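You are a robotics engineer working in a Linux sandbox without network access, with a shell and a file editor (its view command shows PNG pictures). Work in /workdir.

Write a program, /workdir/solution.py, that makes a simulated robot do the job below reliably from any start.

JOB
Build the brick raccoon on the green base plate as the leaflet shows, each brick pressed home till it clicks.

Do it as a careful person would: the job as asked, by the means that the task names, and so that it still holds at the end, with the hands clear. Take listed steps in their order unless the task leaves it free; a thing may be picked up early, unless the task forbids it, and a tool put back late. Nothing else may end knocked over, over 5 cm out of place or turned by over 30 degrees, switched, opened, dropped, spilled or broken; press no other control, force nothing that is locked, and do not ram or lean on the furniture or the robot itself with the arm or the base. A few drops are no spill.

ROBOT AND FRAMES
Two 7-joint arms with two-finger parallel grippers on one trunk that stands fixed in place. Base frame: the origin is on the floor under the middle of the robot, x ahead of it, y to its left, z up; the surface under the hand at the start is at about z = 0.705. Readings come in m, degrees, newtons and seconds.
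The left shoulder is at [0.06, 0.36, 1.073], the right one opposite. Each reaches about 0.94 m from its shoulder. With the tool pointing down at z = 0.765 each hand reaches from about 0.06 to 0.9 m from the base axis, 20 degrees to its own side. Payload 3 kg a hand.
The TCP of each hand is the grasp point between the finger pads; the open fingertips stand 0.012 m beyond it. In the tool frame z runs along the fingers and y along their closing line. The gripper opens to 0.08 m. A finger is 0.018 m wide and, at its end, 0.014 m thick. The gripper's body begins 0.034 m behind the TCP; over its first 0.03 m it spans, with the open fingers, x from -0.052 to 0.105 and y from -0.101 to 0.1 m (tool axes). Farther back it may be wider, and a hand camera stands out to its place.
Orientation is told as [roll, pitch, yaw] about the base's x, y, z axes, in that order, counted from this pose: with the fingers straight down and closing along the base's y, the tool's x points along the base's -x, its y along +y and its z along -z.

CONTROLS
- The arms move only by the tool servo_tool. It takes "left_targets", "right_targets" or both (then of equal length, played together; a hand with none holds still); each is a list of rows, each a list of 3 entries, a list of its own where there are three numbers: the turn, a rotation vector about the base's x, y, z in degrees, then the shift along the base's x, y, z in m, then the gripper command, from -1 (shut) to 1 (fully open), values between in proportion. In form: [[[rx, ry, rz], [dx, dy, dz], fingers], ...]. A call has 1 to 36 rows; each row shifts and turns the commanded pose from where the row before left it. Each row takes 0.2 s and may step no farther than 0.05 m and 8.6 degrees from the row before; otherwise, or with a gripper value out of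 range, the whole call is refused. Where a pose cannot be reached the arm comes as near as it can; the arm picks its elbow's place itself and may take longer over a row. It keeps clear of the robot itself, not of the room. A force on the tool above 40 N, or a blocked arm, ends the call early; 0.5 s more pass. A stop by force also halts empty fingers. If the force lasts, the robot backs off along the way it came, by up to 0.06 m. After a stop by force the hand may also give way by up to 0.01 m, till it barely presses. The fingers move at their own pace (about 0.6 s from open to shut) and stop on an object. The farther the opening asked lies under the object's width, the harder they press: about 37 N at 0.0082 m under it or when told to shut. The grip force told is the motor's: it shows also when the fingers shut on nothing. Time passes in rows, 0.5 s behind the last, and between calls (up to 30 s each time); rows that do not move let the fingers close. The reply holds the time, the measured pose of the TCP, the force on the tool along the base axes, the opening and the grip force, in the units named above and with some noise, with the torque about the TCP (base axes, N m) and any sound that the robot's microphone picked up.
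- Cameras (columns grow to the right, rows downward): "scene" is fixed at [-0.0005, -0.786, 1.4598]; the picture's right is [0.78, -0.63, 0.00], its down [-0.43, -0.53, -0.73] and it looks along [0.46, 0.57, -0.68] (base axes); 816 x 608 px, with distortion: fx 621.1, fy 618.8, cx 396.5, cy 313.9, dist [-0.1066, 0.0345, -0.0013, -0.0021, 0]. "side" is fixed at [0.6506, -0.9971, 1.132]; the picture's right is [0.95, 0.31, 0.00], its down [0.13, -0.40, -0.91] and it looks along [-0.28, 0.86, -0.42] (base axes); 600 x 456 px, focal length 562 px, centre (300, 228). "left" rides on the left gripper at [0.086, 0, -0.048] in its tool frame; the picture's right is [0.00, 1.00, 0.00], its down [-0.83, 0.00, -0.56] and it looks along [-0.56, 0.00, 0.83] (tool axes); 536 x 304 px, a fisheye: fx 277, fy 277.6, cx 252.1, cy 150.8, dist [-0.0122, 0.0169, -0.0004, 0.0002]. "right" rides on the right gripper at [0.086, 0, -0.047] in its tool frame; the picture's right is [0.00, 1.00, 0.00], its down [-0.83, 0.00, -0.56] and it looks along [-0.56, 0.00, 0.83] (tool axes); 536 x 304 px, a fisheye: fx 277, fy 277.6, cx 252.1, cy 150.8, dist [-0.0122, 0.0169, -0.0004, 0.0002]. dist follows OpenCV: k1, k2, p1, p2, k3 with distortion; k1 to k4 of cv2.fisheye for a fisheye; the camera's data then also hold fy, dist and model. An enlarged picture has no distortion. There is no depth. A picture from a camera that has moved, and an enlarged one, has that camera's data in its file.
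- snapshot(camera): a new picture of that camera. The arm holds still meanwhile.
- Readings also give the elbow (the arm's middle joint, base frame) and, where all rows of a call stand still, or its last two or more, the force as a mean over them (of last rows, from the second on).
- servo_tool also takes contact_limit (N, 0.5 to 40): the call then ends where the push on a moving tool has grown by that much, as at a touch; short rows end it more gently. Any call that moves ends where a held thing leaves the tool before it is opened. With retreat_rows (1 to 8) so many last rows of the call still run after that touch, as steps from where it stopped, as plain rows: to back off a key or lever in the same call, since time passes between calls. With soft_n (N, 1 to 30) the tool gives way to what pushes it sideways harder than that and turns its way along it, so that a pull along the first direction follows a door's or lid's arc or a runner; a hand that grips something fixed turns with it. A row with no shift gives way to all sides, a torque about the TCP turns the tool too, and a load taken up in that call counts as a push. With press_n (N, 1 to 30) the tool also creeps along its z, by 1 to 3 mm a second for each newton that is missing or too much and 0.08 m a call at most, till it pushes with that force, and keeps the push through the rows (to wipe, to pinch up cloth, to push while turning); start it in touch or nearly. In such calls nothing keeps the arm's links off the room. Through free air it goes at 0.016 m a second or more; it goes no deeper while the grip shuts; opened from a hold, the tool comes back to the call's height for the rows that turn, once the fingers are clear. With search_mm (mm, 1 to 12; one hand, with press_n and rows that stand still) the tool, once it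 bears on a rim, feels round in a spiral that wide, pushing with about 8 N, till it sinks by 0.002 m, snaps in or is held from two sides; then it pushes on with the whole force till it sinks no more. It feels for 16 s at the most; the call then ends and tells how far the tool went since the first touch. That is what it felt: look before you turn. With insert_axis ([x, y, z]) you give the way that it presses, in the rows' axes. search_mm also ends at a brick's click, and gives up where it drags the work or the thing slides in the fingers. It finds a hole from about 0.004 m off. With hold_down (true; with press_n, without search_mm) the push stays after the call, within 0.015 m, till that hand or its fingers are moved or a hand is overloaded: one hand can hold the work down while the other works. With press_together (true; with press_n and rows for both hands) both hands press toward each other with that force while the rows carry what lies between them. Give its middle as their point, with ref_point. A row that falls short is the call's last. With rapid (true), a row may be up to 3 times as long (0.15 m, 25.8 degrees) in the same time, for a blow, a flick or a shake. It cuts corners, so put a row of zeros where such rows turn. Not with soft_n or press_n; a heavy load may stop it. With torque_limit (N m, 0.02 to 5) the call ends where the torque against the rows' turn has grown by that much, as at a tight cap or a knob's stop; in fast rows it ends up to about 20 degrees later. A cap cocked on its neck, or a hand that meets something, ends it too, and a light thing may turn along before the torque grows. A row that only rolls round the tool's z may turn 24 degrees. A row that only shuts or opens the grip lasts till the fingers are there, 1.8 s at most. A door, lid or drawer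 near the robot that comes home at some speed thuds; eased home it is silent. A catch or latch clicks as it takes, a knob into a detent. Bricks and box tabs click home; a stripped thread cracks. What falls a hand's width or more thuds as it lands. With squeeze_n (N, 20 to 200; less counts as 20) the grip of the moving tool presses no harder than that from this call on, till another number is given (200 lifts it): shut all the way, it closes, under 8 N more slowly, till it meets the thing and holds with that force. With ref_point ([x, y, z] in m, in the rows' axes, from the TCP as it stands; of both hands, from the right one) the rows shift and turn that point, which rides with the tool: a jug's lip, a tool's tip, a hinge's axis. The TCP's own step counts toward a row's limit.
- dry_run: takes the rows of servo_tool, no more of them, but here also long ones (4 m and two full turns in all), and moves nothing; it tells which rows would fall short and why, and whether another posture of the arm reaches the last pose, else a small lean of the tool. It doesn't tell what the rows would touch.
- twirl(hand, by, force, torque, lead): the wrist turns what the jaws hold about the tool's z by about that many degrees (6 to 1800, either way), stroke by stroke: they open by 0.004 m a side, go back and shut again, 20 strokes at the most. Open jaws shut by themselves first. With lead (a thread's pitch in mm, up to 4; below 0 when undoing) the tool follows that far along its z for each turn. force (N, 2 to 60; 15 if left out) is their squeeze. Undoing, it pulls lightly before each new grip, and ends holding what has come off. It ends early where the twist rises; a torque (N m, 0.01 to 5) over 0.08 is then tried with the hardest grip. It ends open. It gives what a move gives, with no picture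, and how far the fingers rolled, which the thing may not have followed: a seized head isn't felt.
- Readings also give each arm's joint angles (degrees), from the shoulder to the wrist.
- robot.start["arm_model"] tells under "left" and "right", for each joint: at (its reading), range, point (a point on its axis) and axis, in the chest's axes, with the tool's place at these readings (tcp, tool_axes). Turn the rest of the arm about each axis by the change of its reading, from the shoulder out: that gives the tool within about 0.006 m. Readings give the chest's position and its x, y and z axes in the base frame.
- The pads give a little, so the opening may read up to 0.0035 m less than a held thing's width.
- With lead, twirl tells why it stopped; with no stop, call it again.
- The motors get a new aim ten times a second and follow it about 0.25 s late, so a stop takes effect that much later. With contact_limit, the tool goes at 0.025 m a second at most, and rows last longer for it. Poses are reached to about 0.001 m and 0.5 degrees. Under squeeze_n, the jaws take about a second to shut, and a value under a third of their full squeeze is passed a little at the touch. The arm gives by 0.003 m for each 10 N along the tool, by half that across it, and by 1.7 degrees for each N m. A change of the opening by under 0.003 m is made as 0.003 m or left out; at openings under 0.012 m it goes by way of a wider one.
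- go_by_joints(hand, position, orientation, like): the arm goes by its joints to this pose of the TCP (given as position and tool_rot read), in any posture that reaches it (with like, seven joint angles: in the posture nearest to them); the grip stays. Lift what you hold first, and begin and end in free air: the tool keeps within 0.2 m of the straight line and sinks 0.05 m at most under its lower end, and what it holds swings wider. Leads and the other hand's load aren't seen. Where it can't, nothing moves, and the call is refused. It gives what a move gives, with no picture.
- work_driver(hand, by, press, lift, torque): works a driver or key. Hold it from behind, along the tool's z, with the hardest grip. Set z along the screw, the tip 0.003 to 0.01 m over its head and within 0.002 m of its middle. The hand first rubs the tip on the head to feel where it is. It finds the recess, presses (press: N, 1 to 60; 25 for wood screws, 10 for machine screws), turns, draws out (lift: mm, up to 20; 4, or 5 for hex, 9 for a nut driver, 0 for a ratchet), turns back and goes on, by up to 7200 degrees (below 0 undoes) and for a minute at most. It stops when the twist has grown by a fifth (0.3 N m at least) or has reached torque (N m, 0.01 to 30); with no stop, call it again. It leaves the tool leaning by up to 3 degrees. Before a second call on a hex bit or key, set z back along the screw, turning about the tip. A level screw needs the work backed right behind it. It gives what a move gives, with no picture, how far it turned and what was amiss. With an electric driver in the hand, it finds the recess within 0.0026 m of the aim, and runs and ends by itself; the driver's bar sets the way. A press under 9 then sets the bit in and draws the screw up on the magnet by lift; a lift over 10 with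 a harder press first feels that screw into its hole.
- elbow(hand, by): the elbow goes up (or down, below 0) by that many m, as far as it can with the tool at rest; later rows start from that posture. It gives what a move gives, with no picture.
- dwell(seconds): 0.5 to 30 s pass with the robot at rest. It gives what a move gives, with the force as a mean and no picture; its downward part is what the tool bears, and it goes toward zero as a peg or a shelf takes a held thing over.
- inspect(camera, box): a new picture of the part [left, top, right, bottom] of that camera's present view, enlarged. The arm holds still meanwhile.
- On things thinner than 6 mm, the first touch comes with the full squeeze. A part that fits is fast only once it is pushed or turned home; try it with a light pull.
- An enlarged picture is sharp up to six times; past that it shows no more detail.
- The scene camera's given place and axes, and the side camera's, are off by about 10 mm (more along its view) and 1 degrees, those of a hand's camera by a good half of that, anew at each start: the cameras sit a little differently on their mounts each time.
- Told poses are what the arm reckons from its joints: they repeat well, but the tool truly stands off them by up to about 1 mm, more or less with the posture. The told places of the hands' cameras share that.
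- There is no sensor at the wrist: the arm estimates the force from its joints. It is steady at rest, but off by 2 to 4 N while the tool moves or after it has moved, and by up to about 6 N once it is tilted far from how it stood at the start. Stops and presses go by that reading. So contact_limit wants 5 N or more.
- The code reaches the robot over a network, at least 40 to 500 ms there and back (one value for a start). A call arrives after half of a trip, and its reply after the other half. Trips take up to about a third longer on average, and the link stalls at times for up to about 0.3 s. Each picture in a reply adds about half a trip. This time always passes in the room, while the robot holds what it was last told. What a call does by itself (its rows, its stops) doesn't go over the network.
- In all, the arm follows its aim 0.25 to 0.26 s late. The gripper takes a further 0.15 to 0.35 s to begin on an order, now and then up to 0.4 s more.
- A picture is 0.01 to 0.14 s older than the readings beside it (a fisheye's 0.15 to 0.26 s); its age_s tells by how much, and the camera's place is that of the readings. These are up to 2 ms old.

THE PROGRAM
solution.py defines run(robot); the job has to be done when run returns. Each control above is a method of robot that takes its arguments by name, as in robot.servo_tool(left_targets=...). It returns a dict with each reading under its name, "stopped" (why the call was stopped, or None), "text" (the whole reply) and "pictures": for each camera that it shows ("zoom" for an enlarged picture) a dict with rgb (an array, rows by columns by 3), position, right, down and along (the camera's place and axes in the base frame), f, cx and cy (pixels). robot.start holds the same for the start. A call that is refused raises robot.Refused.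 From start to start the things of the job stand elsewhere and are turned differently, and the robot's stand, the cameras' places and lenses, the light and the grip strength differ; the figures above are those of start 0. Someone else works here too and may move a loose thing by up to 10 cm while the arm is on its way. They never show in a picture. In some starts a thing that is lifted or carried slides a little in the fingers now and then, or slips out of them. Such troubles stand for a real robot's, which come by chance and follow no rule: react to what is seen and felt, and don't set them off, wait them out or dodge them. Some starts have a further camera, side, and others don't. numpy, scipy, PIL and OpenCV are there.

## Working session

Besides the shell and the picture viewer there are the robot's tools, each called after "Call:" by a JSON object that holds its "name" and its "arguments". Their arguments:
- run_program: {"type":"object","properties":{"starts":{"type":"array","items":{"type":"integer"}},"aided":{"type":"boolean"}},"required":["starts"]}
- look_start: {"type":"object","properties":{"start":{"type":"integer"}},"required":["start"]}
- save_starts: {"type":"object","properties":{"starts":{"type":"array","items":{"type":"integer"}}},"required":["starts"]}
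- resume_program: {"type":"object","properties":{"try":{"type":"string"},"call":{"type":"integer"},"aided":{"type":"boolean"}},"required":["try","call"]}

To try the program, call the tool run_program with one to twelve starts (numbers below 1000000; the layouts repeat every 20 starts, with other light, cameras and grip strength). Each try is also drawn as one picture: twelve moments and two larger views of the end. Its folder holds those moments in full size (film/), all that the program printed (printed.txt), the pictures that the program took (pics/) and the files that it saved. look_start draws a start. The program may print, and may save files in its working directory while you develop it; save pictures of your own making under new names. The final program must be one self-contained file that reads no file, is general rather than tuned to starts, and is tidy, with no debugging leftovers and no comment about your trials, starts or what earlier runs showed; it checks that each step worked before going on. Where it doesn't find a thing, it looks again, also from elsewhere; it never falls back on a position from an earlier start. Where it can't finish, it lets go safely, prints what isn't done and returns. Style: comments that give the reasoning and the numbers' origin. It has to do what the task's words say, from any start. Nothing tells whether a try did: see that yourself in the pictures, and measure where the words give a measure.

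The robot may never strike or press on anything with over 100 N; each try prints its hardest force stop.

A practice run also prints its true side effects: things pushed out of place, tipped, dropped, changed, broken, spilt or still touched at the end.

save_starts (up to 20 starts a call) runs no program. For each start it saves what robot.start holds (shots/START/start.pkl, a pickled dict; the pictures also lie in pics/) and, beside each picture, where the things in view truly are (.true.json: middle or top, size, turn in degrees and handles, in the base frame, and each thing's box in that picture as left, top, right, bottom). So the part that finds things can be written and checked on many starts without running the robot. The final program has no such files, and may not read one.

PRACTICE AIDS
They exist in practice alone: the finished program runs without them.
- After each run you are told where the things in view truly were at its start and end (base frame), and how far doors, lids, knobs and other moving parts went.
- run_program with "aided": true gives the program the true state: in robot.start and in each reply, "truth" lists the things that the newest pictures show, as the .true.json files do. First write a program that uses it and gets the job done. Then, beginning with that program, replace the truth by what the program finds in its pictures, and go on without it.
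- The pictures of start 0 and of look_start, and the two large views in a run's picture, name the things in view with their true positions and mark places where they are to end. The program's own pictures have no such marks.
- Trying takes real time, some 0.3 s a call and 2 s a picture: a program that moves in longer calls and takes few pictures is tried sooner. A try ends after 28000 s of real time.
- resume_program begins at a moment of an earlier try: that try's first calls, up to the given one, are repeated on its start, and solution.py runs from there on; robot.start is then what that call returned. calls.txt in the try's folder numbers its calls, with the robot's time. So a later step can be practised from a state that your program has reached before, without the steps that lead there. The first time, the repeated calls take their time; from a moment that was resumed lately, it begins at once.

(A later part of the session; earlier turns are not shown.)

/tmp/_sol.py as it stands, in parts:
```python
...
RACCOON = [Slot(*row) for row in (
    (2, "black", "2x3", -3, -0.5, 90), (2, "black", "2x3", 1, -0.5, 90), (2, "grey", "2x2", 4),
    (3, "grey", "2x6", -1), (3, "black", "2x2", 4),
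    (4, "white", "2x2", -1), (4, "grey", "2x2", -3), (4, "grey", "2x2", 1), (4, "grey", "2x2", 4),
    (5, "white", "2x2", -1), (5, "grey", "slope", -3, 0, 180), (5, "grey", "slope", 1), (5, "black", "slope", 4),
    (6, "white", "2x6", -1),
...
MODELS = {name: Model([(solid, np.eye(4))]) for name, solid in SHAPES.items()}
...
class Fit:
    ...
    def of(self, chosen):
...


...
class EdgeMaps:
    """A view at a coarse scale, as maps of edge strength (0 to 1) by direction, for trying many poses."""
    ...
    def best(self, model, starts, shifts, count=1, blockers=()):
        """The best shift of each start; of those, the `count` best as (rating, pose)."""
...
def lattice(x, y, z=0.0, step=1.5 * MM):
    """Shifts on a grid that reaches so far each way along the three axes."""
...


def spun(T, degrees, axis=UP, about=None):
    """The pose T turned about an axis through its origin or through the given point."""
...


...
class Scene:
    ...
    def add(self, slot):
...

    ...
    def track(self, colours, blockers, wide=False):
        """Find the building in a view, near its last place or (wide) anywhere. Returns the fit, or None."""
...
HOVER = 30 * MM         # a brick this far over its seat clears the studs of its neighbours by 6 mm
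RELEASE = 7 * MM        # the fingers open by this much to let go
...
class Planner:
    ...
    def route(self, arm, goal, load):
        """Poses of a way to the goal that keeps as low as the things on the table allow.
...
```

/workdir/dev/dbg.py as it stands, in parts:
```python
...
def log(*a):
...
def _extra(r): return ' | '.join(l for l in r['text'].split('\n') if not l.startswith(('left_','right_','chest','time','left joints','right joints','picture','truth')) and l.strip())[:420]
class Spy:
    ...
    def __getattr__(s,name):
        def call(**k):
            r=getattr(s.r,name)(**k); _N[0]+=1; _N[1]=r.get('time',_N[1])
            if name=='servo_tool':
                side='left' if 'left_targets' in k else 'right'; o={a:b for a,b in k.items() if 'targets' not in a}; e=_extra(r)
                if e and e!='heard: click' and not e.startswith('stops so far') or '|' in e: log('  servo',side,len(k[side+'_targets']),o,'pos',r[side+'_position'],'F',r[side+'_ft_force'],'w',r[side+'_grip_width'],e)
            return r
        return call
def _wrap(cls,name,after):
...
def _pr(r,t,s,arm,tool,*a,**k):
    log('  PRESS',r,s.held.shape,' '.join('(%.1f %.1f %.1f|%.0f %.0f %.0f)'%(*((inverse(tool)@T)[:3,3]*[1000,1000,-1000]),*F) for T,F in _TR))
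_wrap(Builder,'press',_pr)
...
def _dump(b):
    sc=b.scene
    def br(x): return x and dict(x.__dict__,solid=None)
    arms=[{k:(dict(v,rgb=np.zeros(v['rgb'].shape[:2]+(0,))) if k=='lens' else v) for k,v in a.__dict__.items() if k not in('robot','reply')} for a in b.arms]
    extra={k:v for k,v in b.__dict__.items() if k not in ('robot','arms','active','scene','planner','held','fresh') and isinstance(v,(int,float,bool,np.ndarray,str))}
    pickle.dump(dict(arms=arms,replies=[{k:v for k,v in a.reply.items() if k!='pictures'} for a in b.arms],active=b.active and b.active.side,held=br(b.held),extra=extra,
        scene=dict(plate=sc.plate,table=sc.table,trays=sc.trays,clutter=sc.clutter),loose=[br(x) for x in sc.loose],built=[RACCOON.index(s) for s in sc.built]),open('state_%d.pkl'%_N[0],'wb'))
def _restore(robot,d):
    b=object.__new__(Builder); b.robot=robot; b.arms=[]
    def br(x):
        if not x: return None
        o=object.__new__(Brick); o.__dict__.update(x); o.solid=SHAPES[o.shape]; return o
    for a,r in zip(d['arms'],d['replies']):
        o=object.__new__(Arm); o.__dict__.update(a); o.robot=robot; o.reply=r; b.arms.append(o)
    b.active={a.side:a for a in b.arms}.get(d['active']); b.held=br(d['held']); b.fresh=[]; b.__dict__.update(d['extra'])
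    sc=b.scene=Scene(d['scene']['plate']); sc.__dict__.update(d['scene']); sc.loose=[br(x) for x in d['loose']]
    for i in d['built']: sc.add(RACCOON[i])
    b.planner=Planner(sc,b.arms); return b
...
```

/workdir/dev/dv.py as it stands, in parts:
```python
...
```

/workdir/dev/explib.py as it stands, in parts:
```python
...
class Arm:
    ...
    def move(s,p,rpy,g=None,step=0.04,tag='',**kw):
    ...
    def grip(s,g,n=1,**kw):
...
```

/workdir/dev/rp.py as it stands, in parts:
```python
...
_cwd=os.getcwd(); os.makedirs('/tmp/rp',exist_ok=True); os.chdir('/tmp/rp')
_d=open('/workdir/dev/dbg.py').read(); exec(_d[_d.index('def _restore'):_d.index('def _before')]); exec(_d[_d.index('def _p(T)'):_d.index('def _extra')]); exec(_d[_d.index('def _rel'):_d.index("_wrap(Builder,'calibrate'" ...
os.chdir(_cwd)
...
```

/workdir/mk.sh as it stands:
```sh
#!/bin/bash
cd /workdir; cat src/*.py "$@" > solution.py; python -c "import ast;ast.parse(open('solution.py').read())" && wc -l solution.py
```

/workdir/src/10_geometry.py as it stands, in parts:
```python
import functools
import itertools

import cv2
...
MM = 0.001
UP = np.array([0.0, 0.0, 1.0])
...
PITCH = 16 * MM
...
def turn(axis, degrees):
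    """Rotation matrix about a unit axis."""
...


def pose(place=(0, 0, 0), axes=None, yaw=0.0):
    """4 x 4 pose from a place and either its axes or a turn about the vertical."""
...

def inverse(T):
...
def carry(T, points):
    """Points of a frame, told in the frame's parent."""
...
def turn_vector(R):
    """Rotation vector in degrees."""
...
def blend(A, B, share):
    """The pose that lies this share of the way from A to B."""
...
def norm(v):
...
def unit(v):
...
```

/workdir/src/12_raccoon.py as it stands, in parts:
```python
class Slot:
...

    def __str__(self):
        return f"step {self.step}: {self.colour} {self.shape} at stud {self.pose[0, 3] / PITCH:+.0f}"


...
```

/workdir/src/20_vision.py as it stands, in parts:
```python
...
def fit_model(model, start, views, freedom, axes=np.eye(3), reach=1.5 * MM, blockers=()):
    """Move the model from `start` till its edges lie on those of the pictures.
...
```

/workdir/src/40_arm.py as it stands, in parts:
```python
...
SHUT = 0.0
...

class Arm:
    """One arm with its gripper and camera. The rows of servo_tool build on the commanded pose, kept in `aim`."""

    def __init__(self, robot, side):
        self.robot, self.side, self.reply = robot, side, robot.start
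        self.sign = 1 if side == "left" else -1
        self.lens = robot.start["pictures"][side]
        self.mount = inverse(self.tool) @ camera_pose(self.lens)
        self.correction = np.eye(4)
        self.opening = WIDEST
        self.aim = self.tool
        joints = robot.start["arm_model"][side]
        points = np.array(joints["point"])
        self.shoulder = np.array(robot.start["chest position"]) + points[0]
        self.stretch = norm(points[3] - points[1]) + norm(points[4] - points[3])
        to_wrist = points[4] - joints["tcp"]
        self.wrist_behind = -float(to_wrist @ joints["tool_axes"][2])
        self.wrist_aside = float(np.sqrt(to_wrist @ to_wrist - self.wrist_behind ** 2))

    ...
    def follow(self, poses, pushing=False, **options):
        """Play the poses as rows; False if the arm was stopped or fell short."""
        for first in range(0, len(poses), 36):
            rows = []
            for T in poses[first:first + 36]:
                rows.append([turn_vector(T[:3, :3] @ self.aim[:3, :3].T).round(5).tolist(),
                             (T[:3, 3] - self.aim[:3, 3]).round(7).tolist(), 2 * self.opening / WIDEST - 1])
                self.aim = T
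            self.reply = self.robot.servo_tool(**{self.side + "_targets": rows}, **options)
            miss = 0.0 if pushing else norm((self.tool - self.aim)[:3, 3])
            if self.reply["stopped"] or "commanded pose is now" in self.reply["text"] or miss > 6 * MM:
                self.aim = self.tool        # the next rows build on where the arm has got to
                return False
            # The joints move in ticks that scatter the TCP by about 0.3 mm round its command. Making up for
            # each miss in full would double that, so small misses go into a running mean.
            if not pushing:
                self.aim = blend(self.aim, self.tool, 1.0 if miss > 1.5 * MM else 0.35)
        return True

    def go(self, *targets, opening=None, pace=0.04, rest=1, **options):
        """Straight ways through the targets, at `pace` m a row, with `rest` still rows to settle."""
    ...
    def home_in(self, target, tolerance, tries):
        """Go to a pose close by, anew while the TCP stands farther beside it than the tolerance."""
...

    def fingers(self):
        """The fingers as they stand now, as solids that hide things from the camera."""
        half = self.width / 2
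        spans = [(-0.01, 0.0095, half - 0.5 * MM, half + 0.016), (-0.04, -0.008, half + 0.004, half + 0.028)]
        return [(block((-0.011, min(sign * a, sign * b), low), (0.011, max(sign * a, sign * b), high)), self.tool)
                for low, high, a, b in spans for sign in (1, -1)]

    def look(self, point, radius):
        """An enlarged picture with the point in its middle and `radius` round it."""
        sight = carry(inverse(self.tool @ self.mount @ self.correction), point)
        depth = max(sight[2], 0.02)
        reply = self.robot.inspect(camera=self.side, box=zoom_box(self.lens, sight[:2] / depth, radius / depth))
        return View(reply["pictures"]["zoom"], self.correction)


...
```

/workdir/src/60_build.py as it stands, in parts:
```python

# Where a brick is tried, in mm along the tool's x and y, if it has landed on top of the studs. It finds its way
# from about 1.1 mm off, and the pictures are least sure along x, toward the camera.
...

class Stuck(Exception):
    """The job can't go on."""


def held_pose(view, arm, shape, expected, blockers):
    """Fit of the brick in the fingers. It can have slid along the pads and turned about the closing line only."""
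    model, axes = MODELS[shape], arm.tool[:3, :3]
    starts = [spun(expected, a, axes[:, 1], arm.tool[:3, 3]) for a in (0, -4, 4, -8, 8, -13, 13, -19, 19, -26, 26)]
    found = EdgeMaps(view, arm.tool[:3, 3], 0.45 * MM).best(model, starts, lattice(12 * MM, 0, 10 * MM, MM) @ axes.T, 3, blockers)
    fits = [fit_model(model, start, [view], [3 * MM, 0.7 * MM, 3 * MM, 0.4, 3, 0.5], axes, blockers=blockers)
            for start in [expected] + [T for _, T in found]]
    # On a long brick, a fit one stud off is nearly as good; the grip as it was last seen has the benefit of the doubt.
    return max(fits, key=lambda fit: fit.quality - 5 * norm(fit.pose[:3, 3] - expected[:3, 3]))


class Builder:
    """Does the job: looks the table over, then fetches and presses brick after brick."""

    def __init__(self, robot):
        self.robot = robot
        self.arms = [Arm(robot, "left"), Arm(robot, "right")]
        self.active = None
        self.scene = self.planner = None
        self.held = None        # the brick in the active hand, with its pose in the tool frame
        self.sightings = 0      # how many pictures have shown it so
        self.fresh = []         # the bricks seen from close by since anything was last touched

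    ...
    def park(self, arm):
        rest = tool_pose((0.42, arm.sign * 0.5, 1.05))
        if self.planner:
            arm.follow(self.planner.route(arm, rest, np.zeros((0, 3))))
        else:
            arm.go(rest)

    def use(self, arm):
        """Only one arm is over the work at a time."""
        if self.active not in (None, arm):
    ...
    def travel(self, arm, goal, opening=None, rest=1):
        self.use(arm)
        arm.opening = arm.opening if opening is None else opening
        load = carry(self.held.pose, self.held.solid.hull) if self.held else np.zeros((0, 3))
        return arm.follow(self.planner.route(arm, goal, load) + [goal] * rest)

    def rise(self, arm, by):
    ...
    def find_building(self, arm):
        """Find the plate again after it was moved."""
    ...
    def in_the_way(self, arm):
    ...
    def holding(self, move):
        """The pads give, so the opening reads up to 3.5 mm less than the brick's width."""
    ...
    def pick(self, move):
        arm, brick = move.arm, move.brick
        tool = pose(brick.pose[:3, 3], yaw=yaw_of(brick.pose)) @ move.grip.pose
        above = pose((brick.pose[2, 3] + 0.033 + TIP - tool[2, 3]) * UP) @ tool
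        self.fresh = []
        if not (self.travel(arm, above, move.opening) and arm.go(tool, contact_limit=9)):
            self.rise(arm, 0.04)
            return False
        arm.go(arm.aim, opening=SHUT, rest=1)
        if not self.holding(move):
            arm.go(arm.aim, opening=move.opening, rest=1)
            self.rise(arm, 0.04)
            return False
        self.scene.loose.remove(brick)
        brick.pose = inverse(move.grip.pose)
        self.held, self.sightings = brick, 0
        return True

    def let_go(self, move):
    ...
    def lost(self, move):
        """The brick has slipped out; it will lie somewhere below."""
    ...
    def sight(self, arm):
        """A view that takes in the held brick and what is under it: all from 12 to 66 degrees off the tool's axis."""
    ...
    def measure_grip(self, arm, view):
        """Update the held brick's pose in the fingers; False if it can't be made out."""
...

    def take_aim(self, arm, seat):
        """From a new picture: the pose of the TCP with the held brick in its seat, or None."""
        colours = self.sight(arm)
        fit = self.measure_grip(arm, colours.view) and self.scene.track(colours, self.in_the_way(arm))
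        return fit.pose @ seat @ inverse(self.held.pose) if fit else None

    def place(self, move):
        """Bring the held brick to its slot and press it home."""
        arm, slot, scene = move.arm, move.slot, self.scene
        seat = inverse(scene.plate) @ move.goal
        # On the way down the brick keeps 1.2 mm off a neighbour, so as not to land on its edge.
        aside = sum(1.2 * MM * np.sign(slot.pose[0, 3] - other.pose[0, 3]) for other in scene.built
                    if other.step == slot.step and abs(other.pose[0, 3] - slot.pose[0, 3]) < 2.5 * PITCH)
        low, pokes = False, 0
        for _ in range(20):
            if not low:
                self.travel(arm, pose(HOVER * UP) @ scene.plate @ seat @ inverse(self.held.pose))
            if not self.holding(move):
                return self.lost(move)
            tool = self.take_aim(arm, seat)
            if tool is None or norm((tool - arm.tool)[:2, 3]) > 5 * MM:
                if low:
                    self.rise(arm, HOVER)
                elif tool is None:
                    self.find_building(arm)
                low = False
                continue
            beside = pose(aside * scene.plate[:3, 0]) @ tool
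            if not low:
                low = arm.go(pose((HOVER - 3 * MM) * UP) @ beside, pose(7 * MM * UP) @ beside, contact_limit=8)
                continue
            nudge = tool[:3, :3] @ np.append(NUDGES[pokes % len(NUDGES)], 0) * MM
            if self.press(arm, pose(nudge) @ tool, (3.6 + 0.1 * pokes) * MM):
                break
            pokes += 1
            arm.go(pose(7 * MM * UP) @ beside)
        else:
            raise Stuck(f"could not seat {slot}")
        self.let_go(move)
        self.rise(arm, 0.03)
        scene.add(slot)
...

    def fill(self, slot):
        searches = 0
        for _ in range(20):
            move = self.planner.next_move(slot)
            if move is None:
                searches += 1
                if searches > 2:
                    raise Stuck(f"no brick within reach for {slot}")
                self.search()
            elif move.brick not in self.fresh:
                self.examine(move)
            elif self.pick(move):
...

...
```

```bash
cd /workdir && python - <<'E'
p='src/10_geometry.py'; s=open(p).read()
s=s.replace('import functools\nimport itertools\n','import collections\nimport functools\nimport itertools\nimport re\n')
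s=s.replace('''    def __str__(self):
        return f"step''','''    def studs_under(self, other):
        """How many of this brick's studs the other one sits on."""
        studs = carry(inverse(other.pose) @ self.pose, self.solid.studs)
        return int(((studs > other.solid.low) & (studs < other.solid.high)).all(1).sum())

    def __str__(self):
        return f"step''')
open(p,'w').write(s)

p='src/40_arm.py'; s=open(p).read()
s=s.replace('''class Arm:
''','''class Link:
    """Makes the robot's calls and counts the sounds that their replies tell of."""

    def __init__(self, robot):
        self.robot, self.start, self.sounds = robot, robot.start, collections.Counter()

    def call(self, name, **arguments):
        reply = getattr(self.robot, name)(**arguments)
        for heard in re.findall(r"heard:.*", reply["text"]):
            self.sounds.update(re.findall(r"click|pop|thud", heard))
        return reply


class Arm:
''')
s=s.replace('''    def __init__(self, robot, side):
        self.robot, self.side, self.reply = robot, side, robot.start
''','''    def __init__(self, link, side):
        self.link, self.side, self.reply = link, side, link.start
''').replace('robot.start["pictures"]','link.start["pictures"]').replace('robot.start["arm_model"]','link.start["arm_model"]').replace('robot.start["chest position"]','link.start["chest position"]')
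s=s.replace('self.robot.servo_tool(**{','self.link.call("servo_tool", **{').replace('self.robot.inspect(camera','self.link.call("inspect", camera')
s=s.replace('''    def fingers(self):''','''    def raise_elbow(self):
        """Left alone, the elbow drifts sideways from move to move, till a joint of the shoulder is at its end."""
        sideways = unit(np.cross(UP, self.tool[:3, 3] - self.wrist_behind * self.tool[:3, 2] - self.shoulder))
        if abs((self.reply[self.side + "_elbow"] - self.shoulder) @ sideways) > 0.06:
            self.reply = self.link.call("elbow", hand=self.side, by=0.2)

    def fingers(self):''')
open(p,'w').write(s)

p='src/60_build.py'; s=open(p).read()
a=s.index('# Where a brick is tried'); b=s.index('class Stuck')
s=s[:a]+'''# Where a brick is tried, along the tool's x and y, if it lands on top of the studs. It finds its way onto them
# from about 0.8 mm off, and the pictures are least sure along x, toward the camera.
NUDGES = sorted(lattice(2.8 * MM, 1.4 * MM, step=0.7 * MM), key=lambda shift: norm(shift * [1, 1.5, 0]))
SEATED = 2 * MM         # a brick that is on its studs but not yet home stands 2.7 to 3.5 mm high
HARDEST = 36.0          # newtons; at 40 the robot stops the arm


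'''+s[b:]
a=s.index('    model, axes = MODELS[shape], arm.tool[:3, :3]'); b=s.index('class Builder')
s=s[:a]+'''    model, axes = MODELS[shape], arm.tool[:3, :3]
    starts = [spun(expected, a, axes[:, 1], arm.tool[:3, 3]) for a in (0, -4, 4, -8, 8, -13, 13, -19, 19, -26, 26)]
    found = EdgeMaps(view, arm.tool[:3, 3], 0.45 * MM).best(model, starts, lattice(12 * MM, 0, 10 * MM, MM) @ axes.T, 3, blockers)
    fits = [fit_model(model, start, [view], [3 * MM, 0.7 * MM, 3 * MM, 0.1, 3, 0.2], axes, blockers=blockers)
            for start in [expected] + [T for _, T in found]]
    # On a long brick, a fit one stud off is nearly as good; the grip as it was last seen has the benefit of the doubt.
    turned = max(fits, key=lambda fit: fit.quality - 5 * norm(fit.pose[:3, 3] - expected[:3, 3]))
    # A picture tells the turn to 0.7 degrees only, so the known turn stands unless it fits clearly worse.
    start = pose(carry(turned.pose, model.middle) - expected[:3, :3] @ model.middle, expected[:3, :3])
    same = fit_model(model, start, [view], [3 * MM, 0.7 * MM, 3 * MM, 0.1, 0.03, 0.2], axes, blockers=blockers)
    return same if same.quality > turned.quality - 0.08 else turned


'''+s[b:]
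s=s.replace('''        self.robot = robot
        self.arms = [Arm(robot, "left"), Arm(robot, "right")]''','''        self.link = Link(robot)
        self.arms = [Arm(self.link, "left"), Arm(self.link, "right")]''')
s=s.replace('''            arm.go(rest)

''','''            arm.go(rest)
        arm.raise_elbow()

''')
s=s.replace('''        return arm.follow(self.planner.route(arm, goal, load) + [goal] * rest)
''','''        arrived = arm.follow(self.planner.route(arm, goal, load) + [goal] * rest)
        arm.raise_elbow()
        return arrived
''')
s=s.replace('''        brick.pose = inverse(move.grip.pose)
        self.held,''','''        # The pads have turned the brick square to them and centred it; its lean about the closing line has stayed.
        lean = turn_vector(inverse(arm.tool)[:3, :3] @ tool[:3, :3])[1]
        brick.pose = pose(axes=turn((0, 1, 0), lean)) @ inverse(move.grip.pose)
        self.held,''')
a=s.index('    def take_aim'); b=s.index('    def fill')
s=s[:a]+'''    def take_aim(self, arm, seat):
        """From a new picture: the pose of the TCP with the held brick in its seat, or None."""
        colours = self.sight(arm)
        fit = self.measure_grip(arm, colours.view) and self.scene.track(colours, self.in_the_way(arm))
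        if not fit:
            return None
        # Brick and building are fitted in one picture, so most of the camera's error drops out between them.
        plate = self.scene.plate.copy()
        plate[2, 3] = np.clip(fit.pose[2, 3], self.scene.table - MM, self.scene.table + MM)
        plate[:2, 3] = (carry(fit.pose, seat[:3, 3]) - plate[:3, :3] @ seat[:3, 3])[:2]
        return plate @ seat @ inverse(self.held.pose)

    def place(self, move):
        """Bring the held brick to its slot and press it home."""
        arm, slot, scene = move.arm, move.slot, self.scene
        seat = inverse(scene.plate) @ move.goal
        away = sum(np.sign(slot.pose[0, 3] - other.pose[0, 3]) for other in scene.built
                   if other.step == slot.step and abs(other.pose[0, 3] - slot.pose[0, 3]) < 2.5 * PITCH)
        studs = sum(other.studs_under(slot) for other in scene.built) or 4 * slot.solid.high[:2].prod() / PITCH ** 2
        low, missed = False, []
        for _ in range(30):
            if not low:
                self.travel(arm, pose(HOVER * UP) @ scene.plate @ seat @ inverse(self.held.pose))
            if not self.holding(move):
                return self.lost(move)
            tool = self.take_aim(arm, seat)
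            if tool is None or norm((tool - arm.tool)[:2, 3]) > 5 * MM:
                if low:
                    self.rise(arm, HOVER)
                elif tool is None:
                    self.find_building(arm)
                low = False
                continue
            # On the way down the brick keeps 1.2 mm off a neighbour, so as not to land on its edge.
            beside = pose(1.2 * MM * away * scene.plate[:3, 0]) @ tool
            if not low:
                low = arm.go(pose((HOVER - 3 * MM) * UP) @ beside, pose(7 * MM * UP) @ beside, contact_limit=8)
                continue
            tool = blend(tool, beside, 0.15)
            nudge = next((shift for shift in NUDGES if all(norm(shift - miss) > 0.45 * MM for miss in missed)), NUDGES[0])
            arm.home_in(pose(5.5 * MM * UP) @ tool @ pose(nudge), 0.3 * MM, 4)
            # Each stud takes about 2.5 N to go in.
            push = self.press(arm, tool @ pose(nudge), 8 + 3.2 * studs + 2 * len(missed))
            if push.taken and not push.clicked:
                push = self.press_again(move)
            if push.clicked or push.gap < 0.5 * SEATED:
                break
            missed.append(carry(inverse(tool), push.touch) * [1, 1, 0])
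            arm.go(pose(7 * MM * UP) @ beside)
        else:
            raise Stuck(f"could not seat {slot}")
        self.let_go(move)
        self.rise(arm, 0.03)
        scene.add(slot)
        scene.track(self.sight(arm), arm.fingers())
        return True

    def press(self, arm, tool, enough=HARDEST):
        """Push the held brick toward its seat, a few newtons more each call, and ease off again.

        It ends at the click, or at `enough` newtons if the brick has not given way by then.
        """
        # Under load the arm gives away from its shoulder too, the more the lower it works.
        inward = unit((arm.shoulder - tool[:3, 3]) * [1, 1, 0]) * 0.7 * (arm.shoulder[2] - tool[2, 3])
        idle, depth, touch, clicked = arm.force[2], 0.0, None, False
        while not clicked:
            clicks = self.link.sounds["click"]
            load = max(0.0, depth + (arm.tool - tool)[2, 3] - 4 * MM)
            going = arm.go(pose(load * inward - depth * UP) @ tool, pushing=True, pace=3 * MM)
            gap, force = (arm.tool - tool)[2, 3], arm.force[2]
            if touch is None and force - idle > 4:
                touch = arm.tool[:3, 3]
            # A click while the brick is still high comes from a joint farther down.
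            clicked = self.link.sounds["click"] > clicks and gap < SEATED
            sunk = 0.0 if touch is None else touch[2] - arm.tool[2, 3]
            taken = gap < SEATED or gap < 3.8 * MM and sunk > 0.45 * MM
            if not going or gap > 5.5 * MM or force > HARDEST or force - idle > enough and not taken or depth > 24 * MM:
                break
            depth += (2.2 if force < 26 else 1.2) * MM      # the arm is a spring of about 2 N a millimetre
        clicks = self.link.sounds["click"]
        arm.go(arm.tool, pushing=True, pace=6 * MM)
        clicked = clicked or self.link.sounds["click"] > clicks and gap < SEATED
        return Push(tool, clicked, taken, gap, arm.tool[:3, 3] if touch is None else touch)

    def press_again(self, move, tool):
        """Push a brick that sits on its studs with a new hold, which frees it of strain; a long one at its ends too."""
        arm = move.arm
        ends = [-2 * PITCH, 2 * PITCH] * 2 if move.brick.shape == "2x6" else [0.0]
        tool = pose(np.append(arm.tool[:2, 3], tool[2, 3]), tool[:3, :3])
        for offset in [0.0] + ends + [0.0]:
            there = tool @ pose((offset, 0, 0))
            arm.go(arm.aim, opening=move.grip.width + RELEASE)
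            arm.go(pose((arm.tool - tool)[2, 3] * UP) @ there)
            arm.go(arm.aim, opening=SHUT)
            push = self.press(arm, there)
            if push.clicked:
                break
        return push

'''+s[b:]
s=s.replace("push = self.press_again(move)","push = self.press_again(move, tool)")
s=s.replace('''class Stuck(Exception):''','''# What a push came to: whether the brick clicked, whether the studs have at least taken it, how far it has stayed
# above its seat, and where the TCP was at the first touch.
Push = collections.namedtuple("Push", "clicked taken gap touch")


class Stuck(Exception):''').replace("return Push(tool, clicked","return Push(clicked")
open(p,'w').write(s)

p='dev/dbg.py'; s=open(p).read()
s=s.replace("""            return r
        return call""","""            elif name!='inspect' or 'heard' in r['text']: log('  ',name,k,[int(a) for a in r.get(k.get('hand','')+'_joint angles',[])],r.get(k.get('hand','')+'_position'),_extra(r))
            return r
        return call""")
s=s.replace("log('  PRESS',r,s.held.shape,' '.join('(%.1f %.1f %.1f|%.0f %.0f %.0f)'%(*((inverse(tool)@T)[:3,3]*[1000,1000,-1000]),*F) for T,F in _TR))",
"log('  PRESS',r.clicked,'taken' if r.taken else 'BLOCKED',s.held and s.held.shape,'at (%.1f %.1f)'%tuple(carry(inverse(tool),r.touch)[:2]*1000),' '.join('%.1f|%.0f'%((T-tool)[2,3]*1000,F[2]) for T,F in _TR),'drift (%.1f %.1f)'%tuple((inverse(tool)@arm.tool)[:2,3]*1000))")
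s=s.replace("if k not in('robot','reply')","if k not in('link','reply')").replace("b.robot=robot; b.arms=[]","b.link=Link(robot) if robot else None; b.arms=[]").replace("o.robot=robot;","o.link=b.link;")
open(p,'w').write(s)
E
./mk.sh dev/dbg.py; cd dev; python - <<'E'
from dv import *
print([sum(o.studs_under(s) for o in RACCOON) for s in RACCOON]); print(np.array(NUDGES[:14])[:,:2]*1000)
E
```

```text
1709 solution.pyTraceback (most recent call last):
  File "<stdin>", line 2, in <module>
  File "<stdin>", line 2, in <genexpr>
AttributeError: 'Slot' object has no attribute 'studs_under'
```

```bash
cd /workdir && python - <<'E'
p='src/12_raccoon.py'; s=open(p).read()
s=s.replace('''    def __str__(self):
        return f"step''','''    def studs_under(self, other):
        """How many of this brick's studs the other one sits on."""
        studs = carry(inverse(other.pose) @ self.pose, self.solid.studs)
        return int(((studs > other.solid.low) & (studs < other.solid.high)).all(1).sum())

    def __str__(self):
        return f"step''')
open(p,'w').write(s)
E
./mk.sh dev/dbg.py; cd dev; python - <<'E'
from dv import *
print([sum(o.studs_under(s) for o in RACCOON) for s in RACCOON]); print((np.array(NUDGES[:14])[:,:2]*1000).tolist())
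E
```

```text
1714 solution.py
[0, 0, 0, 8, 4, 4, 4, 4, 4, 4, 4, 4, 4, 8, 4, 4, 4, 12, 4, 4]
[[0.0, 0.0], [-0.7, 0.0], [0.7, 0.0], [0.0, -0.7], [0.0, 0.7], [-0.7, -0.7], [-0.7, 0.7], [0.7, -0.7], [0.7, 0.7], [-1.4, 0.0], [1.4, 0.0], [-1.4, -0.7], [-1.4, 0.7], [1.4, -0.7]]
```

Call:
{"name": "run_program", "arguments": {"starts": [106,107,108,109,110,111]}}

```text
start 106: the program ran to its end; ended at 885 s after 460 calls; force stops 0; side effects: none; picture: runs/021_start106/film.png
truly, at the start (base frame, m): green base plate middle [0.512, 0.011, 0.71], turned -95.0 degrees; black two-by-three brick middle [0.54, -0.253, 0.722], turned -91.0 degrees; black two-by-three brick middle [0.414, -0.319, 0.722], turned 91.0 degrees; grey two-by-two brick middle [0.479, 0.271, 0.722], turned 87.0 degrees; grey two-by-six brick middle [0.411, -0.213, 0.722], turned 89.0 degrees; black two-by-two brick middle [0.547, 0.334, 0.722], turned -91.0 degrees; grey two-by-two brick middle [0.554, 0.508, 0.717], turned -92.0 degrees; white two-by-two brick middle [0.396, -0.105, 0.717], turned -4.0 degrees; grey two-by-two brick middle [0.547, -0.111, 0.717], turned -117.0 degrees; grey two-by-two brick middle [0.401, -0.018, 0.717], turned -20.0 degrees; grey two-by-two sloped brick middle [0.396, 0.518, 0.717], turned -77.0 degrees; white two-by-two brick middle [0.394, 0.04, 0.717], turned 109.0 degrees; grey two-by-two sloped brick middle [0.57, -0.39, 0.722], turned 23.0 degrees; black two-by-two sloped brick middle [0.513, -0.317, 0.722], turned 6.0 degrees; white two-by-six brick middle [0.541, 0.241, 0.722], turned -89.0 degrees; black two-by-two brick middle [0.476, -0.395, 0.722], turned -100.0 degrees
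truly, at the end (base frame, m): green base plate middle [0.522, 0.012, 0.71], turned -96.0 degrees; black two-by-three brick middle [0.525, -0.037, 0.723], turned -6.0 degrees; black two-by-three brick middle [0.531, 0.027, 0.723], turned 174.0 degrees; grey two-by-two brick middle [0.523, 0.027, 0.762], turned 84.0 degrees; grey two-by-six brick middle [0.52, -0.004, 0.742], turned 84.0 degrees; black two-by-two brick middle [0.528, 0.075, 0.742], turned 174.0 degrees; grey two-by-two brick middle [0.528, 0.075, 0.761], turned 174.0 degrees; white two-by-two brick middle [0.52, -0.004, 0.781], turned -6.0 degrees; grey two-by-two brick middle [0.517, -0.036, 0.761], turned -96.0 degrees; grey two-by-two brick middle [0.528, 0.075, 0.723], turned 84.0 degrees; grey two-by-two sloped brick middle [0.517, -0.036, 0.781], turned -96.0 degrees; white two-by-two brick middle [0.52, -0.004, 0.761], turned -96.0 degrees; grey two-by-two sloped brick middle [0.523, 0.027, 0.781], turned 84.0 degrees; black two-by-two sloped brick middle [0.528, 0.075, 0.781], turned 84.0 degrees; white two-by-six brick middle [0.52, -0.004, 0.8], turned -96.0 degrees; black two-by-two brick middle [0.517, -0.036, 0.819], turned -96.0 degrees

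start 107: the program ran to its end; ended at 920 s after 496 calls; force stops 0; side effects: none; picture: runs/021_start107/film.png
truly, at the start (base frame, m): green base plate middle [0.656, 0.107, 0.71], turned -10.0 degrees; black two-by-three brick middle [0.628, -0.2, 0.722], turned 140.0 degrees; black two-by-three brick middle [0.481, -0.215, 0.722], turned 102.0 degrees; grey two-by-two brick middle [0.579, 0.371, 0.722], turned 87.0 degrees; grey two-by-six brick middle [0.538, -0.077, 0.722], turned 178.0 degrees; black two-by-two brick middle [0.649, 0.633, 0.717], turned 177.0 degrees; grey two-by-two brick middle [0.488, 0.599, 0.717], turned -152.0 degrees; white two-by-two brick middle [0.665, -0.298, 0.722], turned 176.0 degrees; grey two-by-two brick middle [0.436, 0.061, 0.717], turned 147.0 degrees; grey two-by-two brick middle [0.648, 0.006, 0.717], turned 21.0 degrees; grey two-by-two sloped brick middle [0.496, 0.519, 0.722], turned -176.0 degrees; white two-by-two brick middle [0.431, 0.434, 0.717], turned 79.0 degrees; grey two-by-two sloped brick middle [0.432, -0.284, 0.717], turned 113.0 degrees; black two-by-two sloped brick middle [0.557, -0.242, 0.722], turned -77.0 degrees; white two-by-six brick middle [0.642, 0.341, 0.722], turned -89.0 degrees; black two-by-two brick middle [0.499, 0.119, 0.717], turned -122.0 degrees
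truly, at the end (base frame, m): green base plate middle [0.663, 0.103, 0.71], turned -12.0 degrees; black two-by-three brick middle [0.649, 0.115, 0.723], turned 78.0 degrees; black two-by-three brick middle [0.712, 0.101, 0.723], turned -103.0 degrees; grey two-by-two brick middle [0.679, 0.1, 0.819], turned 167.0 degrees; grey two-by-six brick middle [0.679, 0.1, 0.838], turned 167.0 degrees; black two-by-two brick middle [0.71, 0.093, 0.819], turned 167.0 degrees; grey two-by-two brick middle [0.601, 0.117, 0.761], turned 167.0 degrees; white two-by-two brick middle [0.679, 0.1, 0.781], turned -103.0 degrees; grey two-by-two brick middle [0.647, 0.107, 0.761], turned -103.0 degrees; grey two-by-two brick middle [0.601, 0.117, 0.723], turned -12.0 degrees; grey two-by-two sloped brick middle [0.71, 0.093, 0.781], turned -13.0 degrees; white two-by-two brick middle [0.679, 0.1, 0.762], turned -13.0 degrees; grey two-by-two sloped brick middle [0.647, 0.107, 0.781], turned 167.0 degrees; black two-by-two sloped brick middle [0.647, 0.107, 0.858], turned -13.0 degrees; white two-by-six brick middle [0.679, 0.1, 0.8], turned -13.0 degrees; black two-by-two brick middle [0.601, 0.117, 0.742], turned -13.0 degrees

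start 108: the program ran to its end; ended at 1095 s after 587 calls; force stops 1, the hardest at 40 N; side effects: none; picture: runs/021_start108/film.png
truly, at the start (base frame, m): green base plate middle [0.511, 0.062, 0.71], turned -76.0 degrees; black two-by-three brick middle [0.54, -0.203, 0.722], turned -91.0 degrees; black two-by-three brick middle [0.403, -0.137, 0.722], turned 178.0 degrees; grey two-by-two brick middle [0.479, 0.321, 0.722], turned 87.0 degrees; grey two-by-six brick middle [0.383, 0.001, 0.717], turned 60.0 degrees; black two-by-two brick middle [0.336, 0.267, 0.717], turned -151.0 degrees; grey two-by-two brick middle [0.474, 0.565, 0.717], turned 56.0 degrees; white two-by-two brick middle [0.426, -0.352, 0.722], turned -23.0 degrees; grey two-by-two brick middle [0.547, -0.064, 0.717], turned 64.0 degrees; grey two-by-two brick middle [0.399, -0.475, 0.717], turned -121.0 degrees; grey two-by-two sloped brick middle [0.478, 0.249, 0.722], turned -157.0 degrees; white two-by-two brick middle [0.358, 0.1, 0.717], turned 121.0 degrees; grey two-by-two sloped brick middle [0.335, -0.193, 0.717], turned -86.0 degrees; black two-by-two sloped brick middle [0.473, -0.259, 0.722], turned 94.0 degrees; white two-by-six brick middle [0.541, 0.291, 0.722], turned -89.0 degrees; black two-by-two brick middle [0.542, -0.274, 0.722], turned 90.0 degrees
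truly, at the end (base frame, m): green base plate middle [0.518, 0.064, 0.71], turned -76.0 degrees; black two-by-three brick middle [0.498, 0.108, 0.723], turned -166.0 degrees; black two-by-three brick middle [0.514, 0.046, 0.723], turned -166.0 degrees; grey two-by-two brick middle [0.533, 0.002, 0.723], turned 104.0 degrees; grey two-by-six brick middle [0.514, 0.08, 0.742], turned 104.0 degrees; black two-by-two brick middle [0.522, 0.049, 0.819], turned 104.0 degrees; grey two-by-two brick middle [0.506, 0.111, 0.761], turned -76.0 degrees; white two-by-two brick middle [0.514, 0.08, 0.781], turned -76.0 degrees; grey two-by-two brick middle [0.514, 0.08, 0.819], turned 14.0 degrees; grey two-by-two brick middle [0.534, 0.002, 0.762], turned -76.0 degrees; grey two-by-two sloped brick middle [0.506, 0.111, 0.781], turned 104.0 degrees; white two-by-two brick middle [0.514, 0.08, 0.761], turned 104.0 degrees; grey two-by-two sloped brick middle [0.522, 0.049, 0.781], turned -76.0 degrees; black two-by-two sloped brick middle [0.522, 0.049, 0.858], turned 104.0 degrees; white two-by-six brick middle [0.514, 0.08, 0.8], turned -76.0 degrees; black two-by-two brick middle [0.534, 0.002, 0.742], turned -166.0 degrees

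start 109: the program ran to its end; ended at 963 s after 504 calls; force stops 0; side effects: none; picture: runs/021_start109/film.png
truly, at the start (base frame, m): green base plate middle [0.679, 0.081, 0.71], turned -11.0 degrees; black two-by-three brick middle [0.74, -0.203, 0.722], turned -91.0 degrees; black two-by-three brick middle [0.688, -0.346, 0.722], turned -65.0 degrees; grey two-by-two brick middle [0.679, 0.321, 0.722], turned 87.0 degrees; grey two-by-six brick middle [0.719, -0.127, 0.722], turned 0.0 degrees; black two-by-two brick middle [0.677, 0.448, 0.722], turned -148.0 degrees; grey two-by-two brick middle [0.728, 0.541, 0.717], turned -76.0 degrees; white two-by-two brick middle [0.752, -0.348, 0.722], turned 123.0 degrees; grey two-by-two brick middle [0.604, -0.043, 0.717], turned 1.0 degrees; grey two-by-two brick middle [0.715, -0.043, 0.717], turned 46.0 degrees; grey two-by-two sloped brick middle [0.614, 0.451, 0.722], turned 90.0 degrees; white two-by-two brick middle [0.553, 0.041, 0.717], turned 106.0 degrees; grey two-by-two sloped brick middle [0.538, -0.296, 0.717], turned 90.0 degrees; black two-by-two sloped brick middle [0.693, -0.269, 0.722], turned 158.0 degrees; white two-by-six brick middle [0.743, 0.304, 0.722], turned 79.0 degrees; black two-by-two brick middle [0.547, -0.016, 0.717], turned -90.0 degrees
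truly, at the end (base frame, m): green base plate middle [0.687, 0.083, 0.71], turned -12.0 degrees; black two-by-three brick middle [0.736, 0.081, 0.723], turned -102.0 degrees; black two-by-three brick middle [0.673, 0.094, 0.723], turned -102.0 degrees; grey two-by-two brick middle [0.625, 0.096, 0.762], turned 168.0 degrees; grey two-by-six brick middle [0.703, 0.08, 0.838], turned 168.0 degrees; black two-by-two brick middle [0.734, 0.073, 0.819], turned -102.0 degrees; grey two-by-two brick middle [0.703, 0.08, 0.819], turned 168.0 degrees; white two-by-two brick middle [0.703, 0.08, 0.781], turned -12.0 degrees; grey two-by-two brick middle [0.734, 0.073, 0.762], turned -12.0 degrees; grey two-by-two brick middle [0.624, 0.096, 0.723], turned 168.0 degrees; grey two-by-two sloped brick middle [0.734, 0.073, 0.781], turned -12.0 degrees; white two-by-two brick middle [0.703, 0.08, 0.762], turned -12.0 degrees; grey two-by-two sloped brick middle [0.671, 0.086, 0.781], turned 168.0 degrees; black two-by-two sloped brick middle [0.625, 0.096, 0.781], turned 168.0 degrees; white two-by-six brick middle [0.703, 0.08, 0.8], turned 168.0 degrees; black two-by-two brick middle [0.625, 0.096, 0.742], turned -12.0 degrees

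start 110: the program ran to its end; ended at 905 s after 503 calls; force stops 0; side effects: none; picture: runs/021_start110/film.png
truly, at the start (base frame, m): green base plate middle [0.659, 0.022, 0.71], turned 153.0 degrees; black two-by-three brick middle [0.64, -0.253, 0.722], turned -91.0 degrees; black two-by-three brick middle [0.618, -0.379, 0.722], turned 5.0 degrees; grey two-by-two brick middle [0.579, 0.271, 0.722], turned 87.0 degrees; grey two-by-six brick middle [0.511, -0.214, 0.722], turned 89.0 degrees; black two-by-two brick middle [0.426, 0.331, 0.717], turned -90.0 degrees; grey two-by-two brick middle [0.566, 0.486, 0.717], turned 2.0 degrees; white two-by-two brick middle [0.52, -0.063, 0.717], turned -42.0 degrees; grey two-by-two brick middle [0.642, -0.32, 0.722], turned -159.0 degrees; grey two-by-two brick middle [0.641, -0.178, 0.722], turned -94.0 degrees; grey two-by-two sloped brick middle [0.479, 0.523, 0.717], turned -45.0 degrees; white two-by-two brick middle [0.435, 0.14, 0.717], turned 50.0 degrees; grey two-by-two sloped brick middle [0.543, -0.378, 0.722], turned -84.0 degrees; black two-by-two sloped brick middle [0.573, -0.309, 0.722], turned 94.0 degrees; white two-by-six brick middle [0.642, 0.241, 0.722], turned -89.0 degrees; black two-by-two brick middle [0.509, -0.301, 0.722], turned -100.0 degrees
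truly, at the end (base frame, m): green base plate middle [0.668, 0.022, 0.71], turned 152.0 degrees; black two-by-three brick middle [0.657, 0.036, 0.723], turned -118.0 degrees; black two-by-three brick middle [0.714, 0.006, 0.723], turned -118.0 degrees; grey two-by-two brick middle [0.611, 0.052, 0.762], turned 152.0 degrees; grey two-by-six brick middle [0.682, 0.014, 0.838], turned 152.0 degrees; black two-by-two brick middle [0.611, 0.052, 0.742], turned -118.0 degrees; grey two-by-two brick middle [0.653, 0.029, 0.761], turned -28.0 degrees; white two-by-two brick middle [0.682, 0.014, 0.762], turned 62.0 degrees; grey two-by-two brick middle [0.682, 0.014, 0.819], turned -28.0 degrees; grey two-by-two brick middle [0.71, -0.001, 0.761], turned 152.0 degrees; grey two-by-two sloped brick middle [0.654, 0.029, 0.781], turned 152.0 degrees; white two-by-two brick middle [0.682, 0.014, 0.781], turned 152.0 degrees; grey two-by-two sloped brick middle [0.71, -0.001, 0.781], turned -28.0 degrees; black two-by-two sloped brick middle [0.71, -0.001, 0.858], turned 152.0 degrees; white two-by-six brick middle [0.682, 0.014, 0.8], turned -28.0 degrees; black two-by-two brick middle [0.71, -0.001, 0.819], turned -28.0 degrees

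start 111: the program ran to its end; ended at 1030 s after 542 calls; force stops 0; side effects: none; picture: runs/021_start111/film.png
truly, at the start (base frame, m): green base plate middle [0.709, 0.011, 0.71], turned -148.0 degrees; black two-by-three brick middle [0.69, -0.253, 0.722], turned -91.0 degrees; black two-by-three brick middle [0.549, -0.193, 0.722], turned -85.0 degrees; grey two-by-two brick middle [0.629, 0.271, 0.722], turned 87.0 degrees; grey two-by-six brick middle [0.502, -0.022, 0.717], turned -80.0 degrees; black two-by-two brick middle [0.697, 0.333, 0.722], turned -91.0 degrees; grey two-by-two brick middle [0.545, 0.457, 0.717], turned -4.0 degrees; white two-by-two brick middle [0.686, -0.412, 0.722], turned -139.0 degrees; grey two-by-two brick middle [0.56, -0.411, 0.722], turned 140.0 degrees; grey two-by-two brick middle [0.583, -0.048, 0.717], turned 7.0 degrees; grey two-by-two sloped brick middle [0.681, 0.466, 0.717], turned -156.0 degrees; white two-by-two brick middle [0.482, 0.358, 0.717], turned -40.0 degrees; grey two-by-two sloped brick middle [0.484, -0.356, 0.717], turned -161.0 degrees; black two-by-two sloped brick middle [0.623, -0.309, 0.722], turned 94.0 degrees; white two-by-six brick middle [0.692, 0.241, 0.722], turned -89.0 degrees; black two-by-two brick middle [0.565, -0.474, 0.717], turned 14.0 degrees
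truly, at the end (base frame, m): green base plate middle [0.719, 0.006, 0.71], turned -148.0 degrees; black two-by-three brick middle [0.683, -0.026, 0.723], turned -58.0 degrees; black two-by-three brick middle [0.737, 0.008, 0.723], turned -58.0 degrees; grey two-by-two brick middle [0.733, 0.015, 0.761], turned 122.0 degrees; grey two-by-six brick middle [0.706, -0.002, 0.742], turned -148.0 degrees; black two-by-two brick middle [0.774, 0.04, 0.742], turned -58.0 degrees; grey two-by-two brick middle [0.774, 0.04, 0.761], turned -58.0 degrees; white two-by-two brick middle [0.706, -0.002, 0.761], turned -148.0 degrees; grey two-by-two brick middle [0.706, -0.002, 0.819], turned 122.0 degrees; grey two-by-two brick middle [0.774, 0.04, 0.723], turned 32.0 degrees; grey two-by-two sloped brick middle [0.733, 0.014, 0.781], turned 32.0 degrees; white two-by-two brick middle [0.706, -0.002, 0.781], turned -58.0 degrees; grey two-by-two sloped brick middle [0.679, -0.019, 0.781], turned -148.0 degrees; black two-by-two sloped brick middle [0.679, -0.019, 0.858], turned 32.0 degrees; white two-by-six brick middle [0.706, -0.002, 0.8], turned -148.0 degrees; black two-by-two brick middle [0.733, 0.014, 0.819], turned -58.0 degrees
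```

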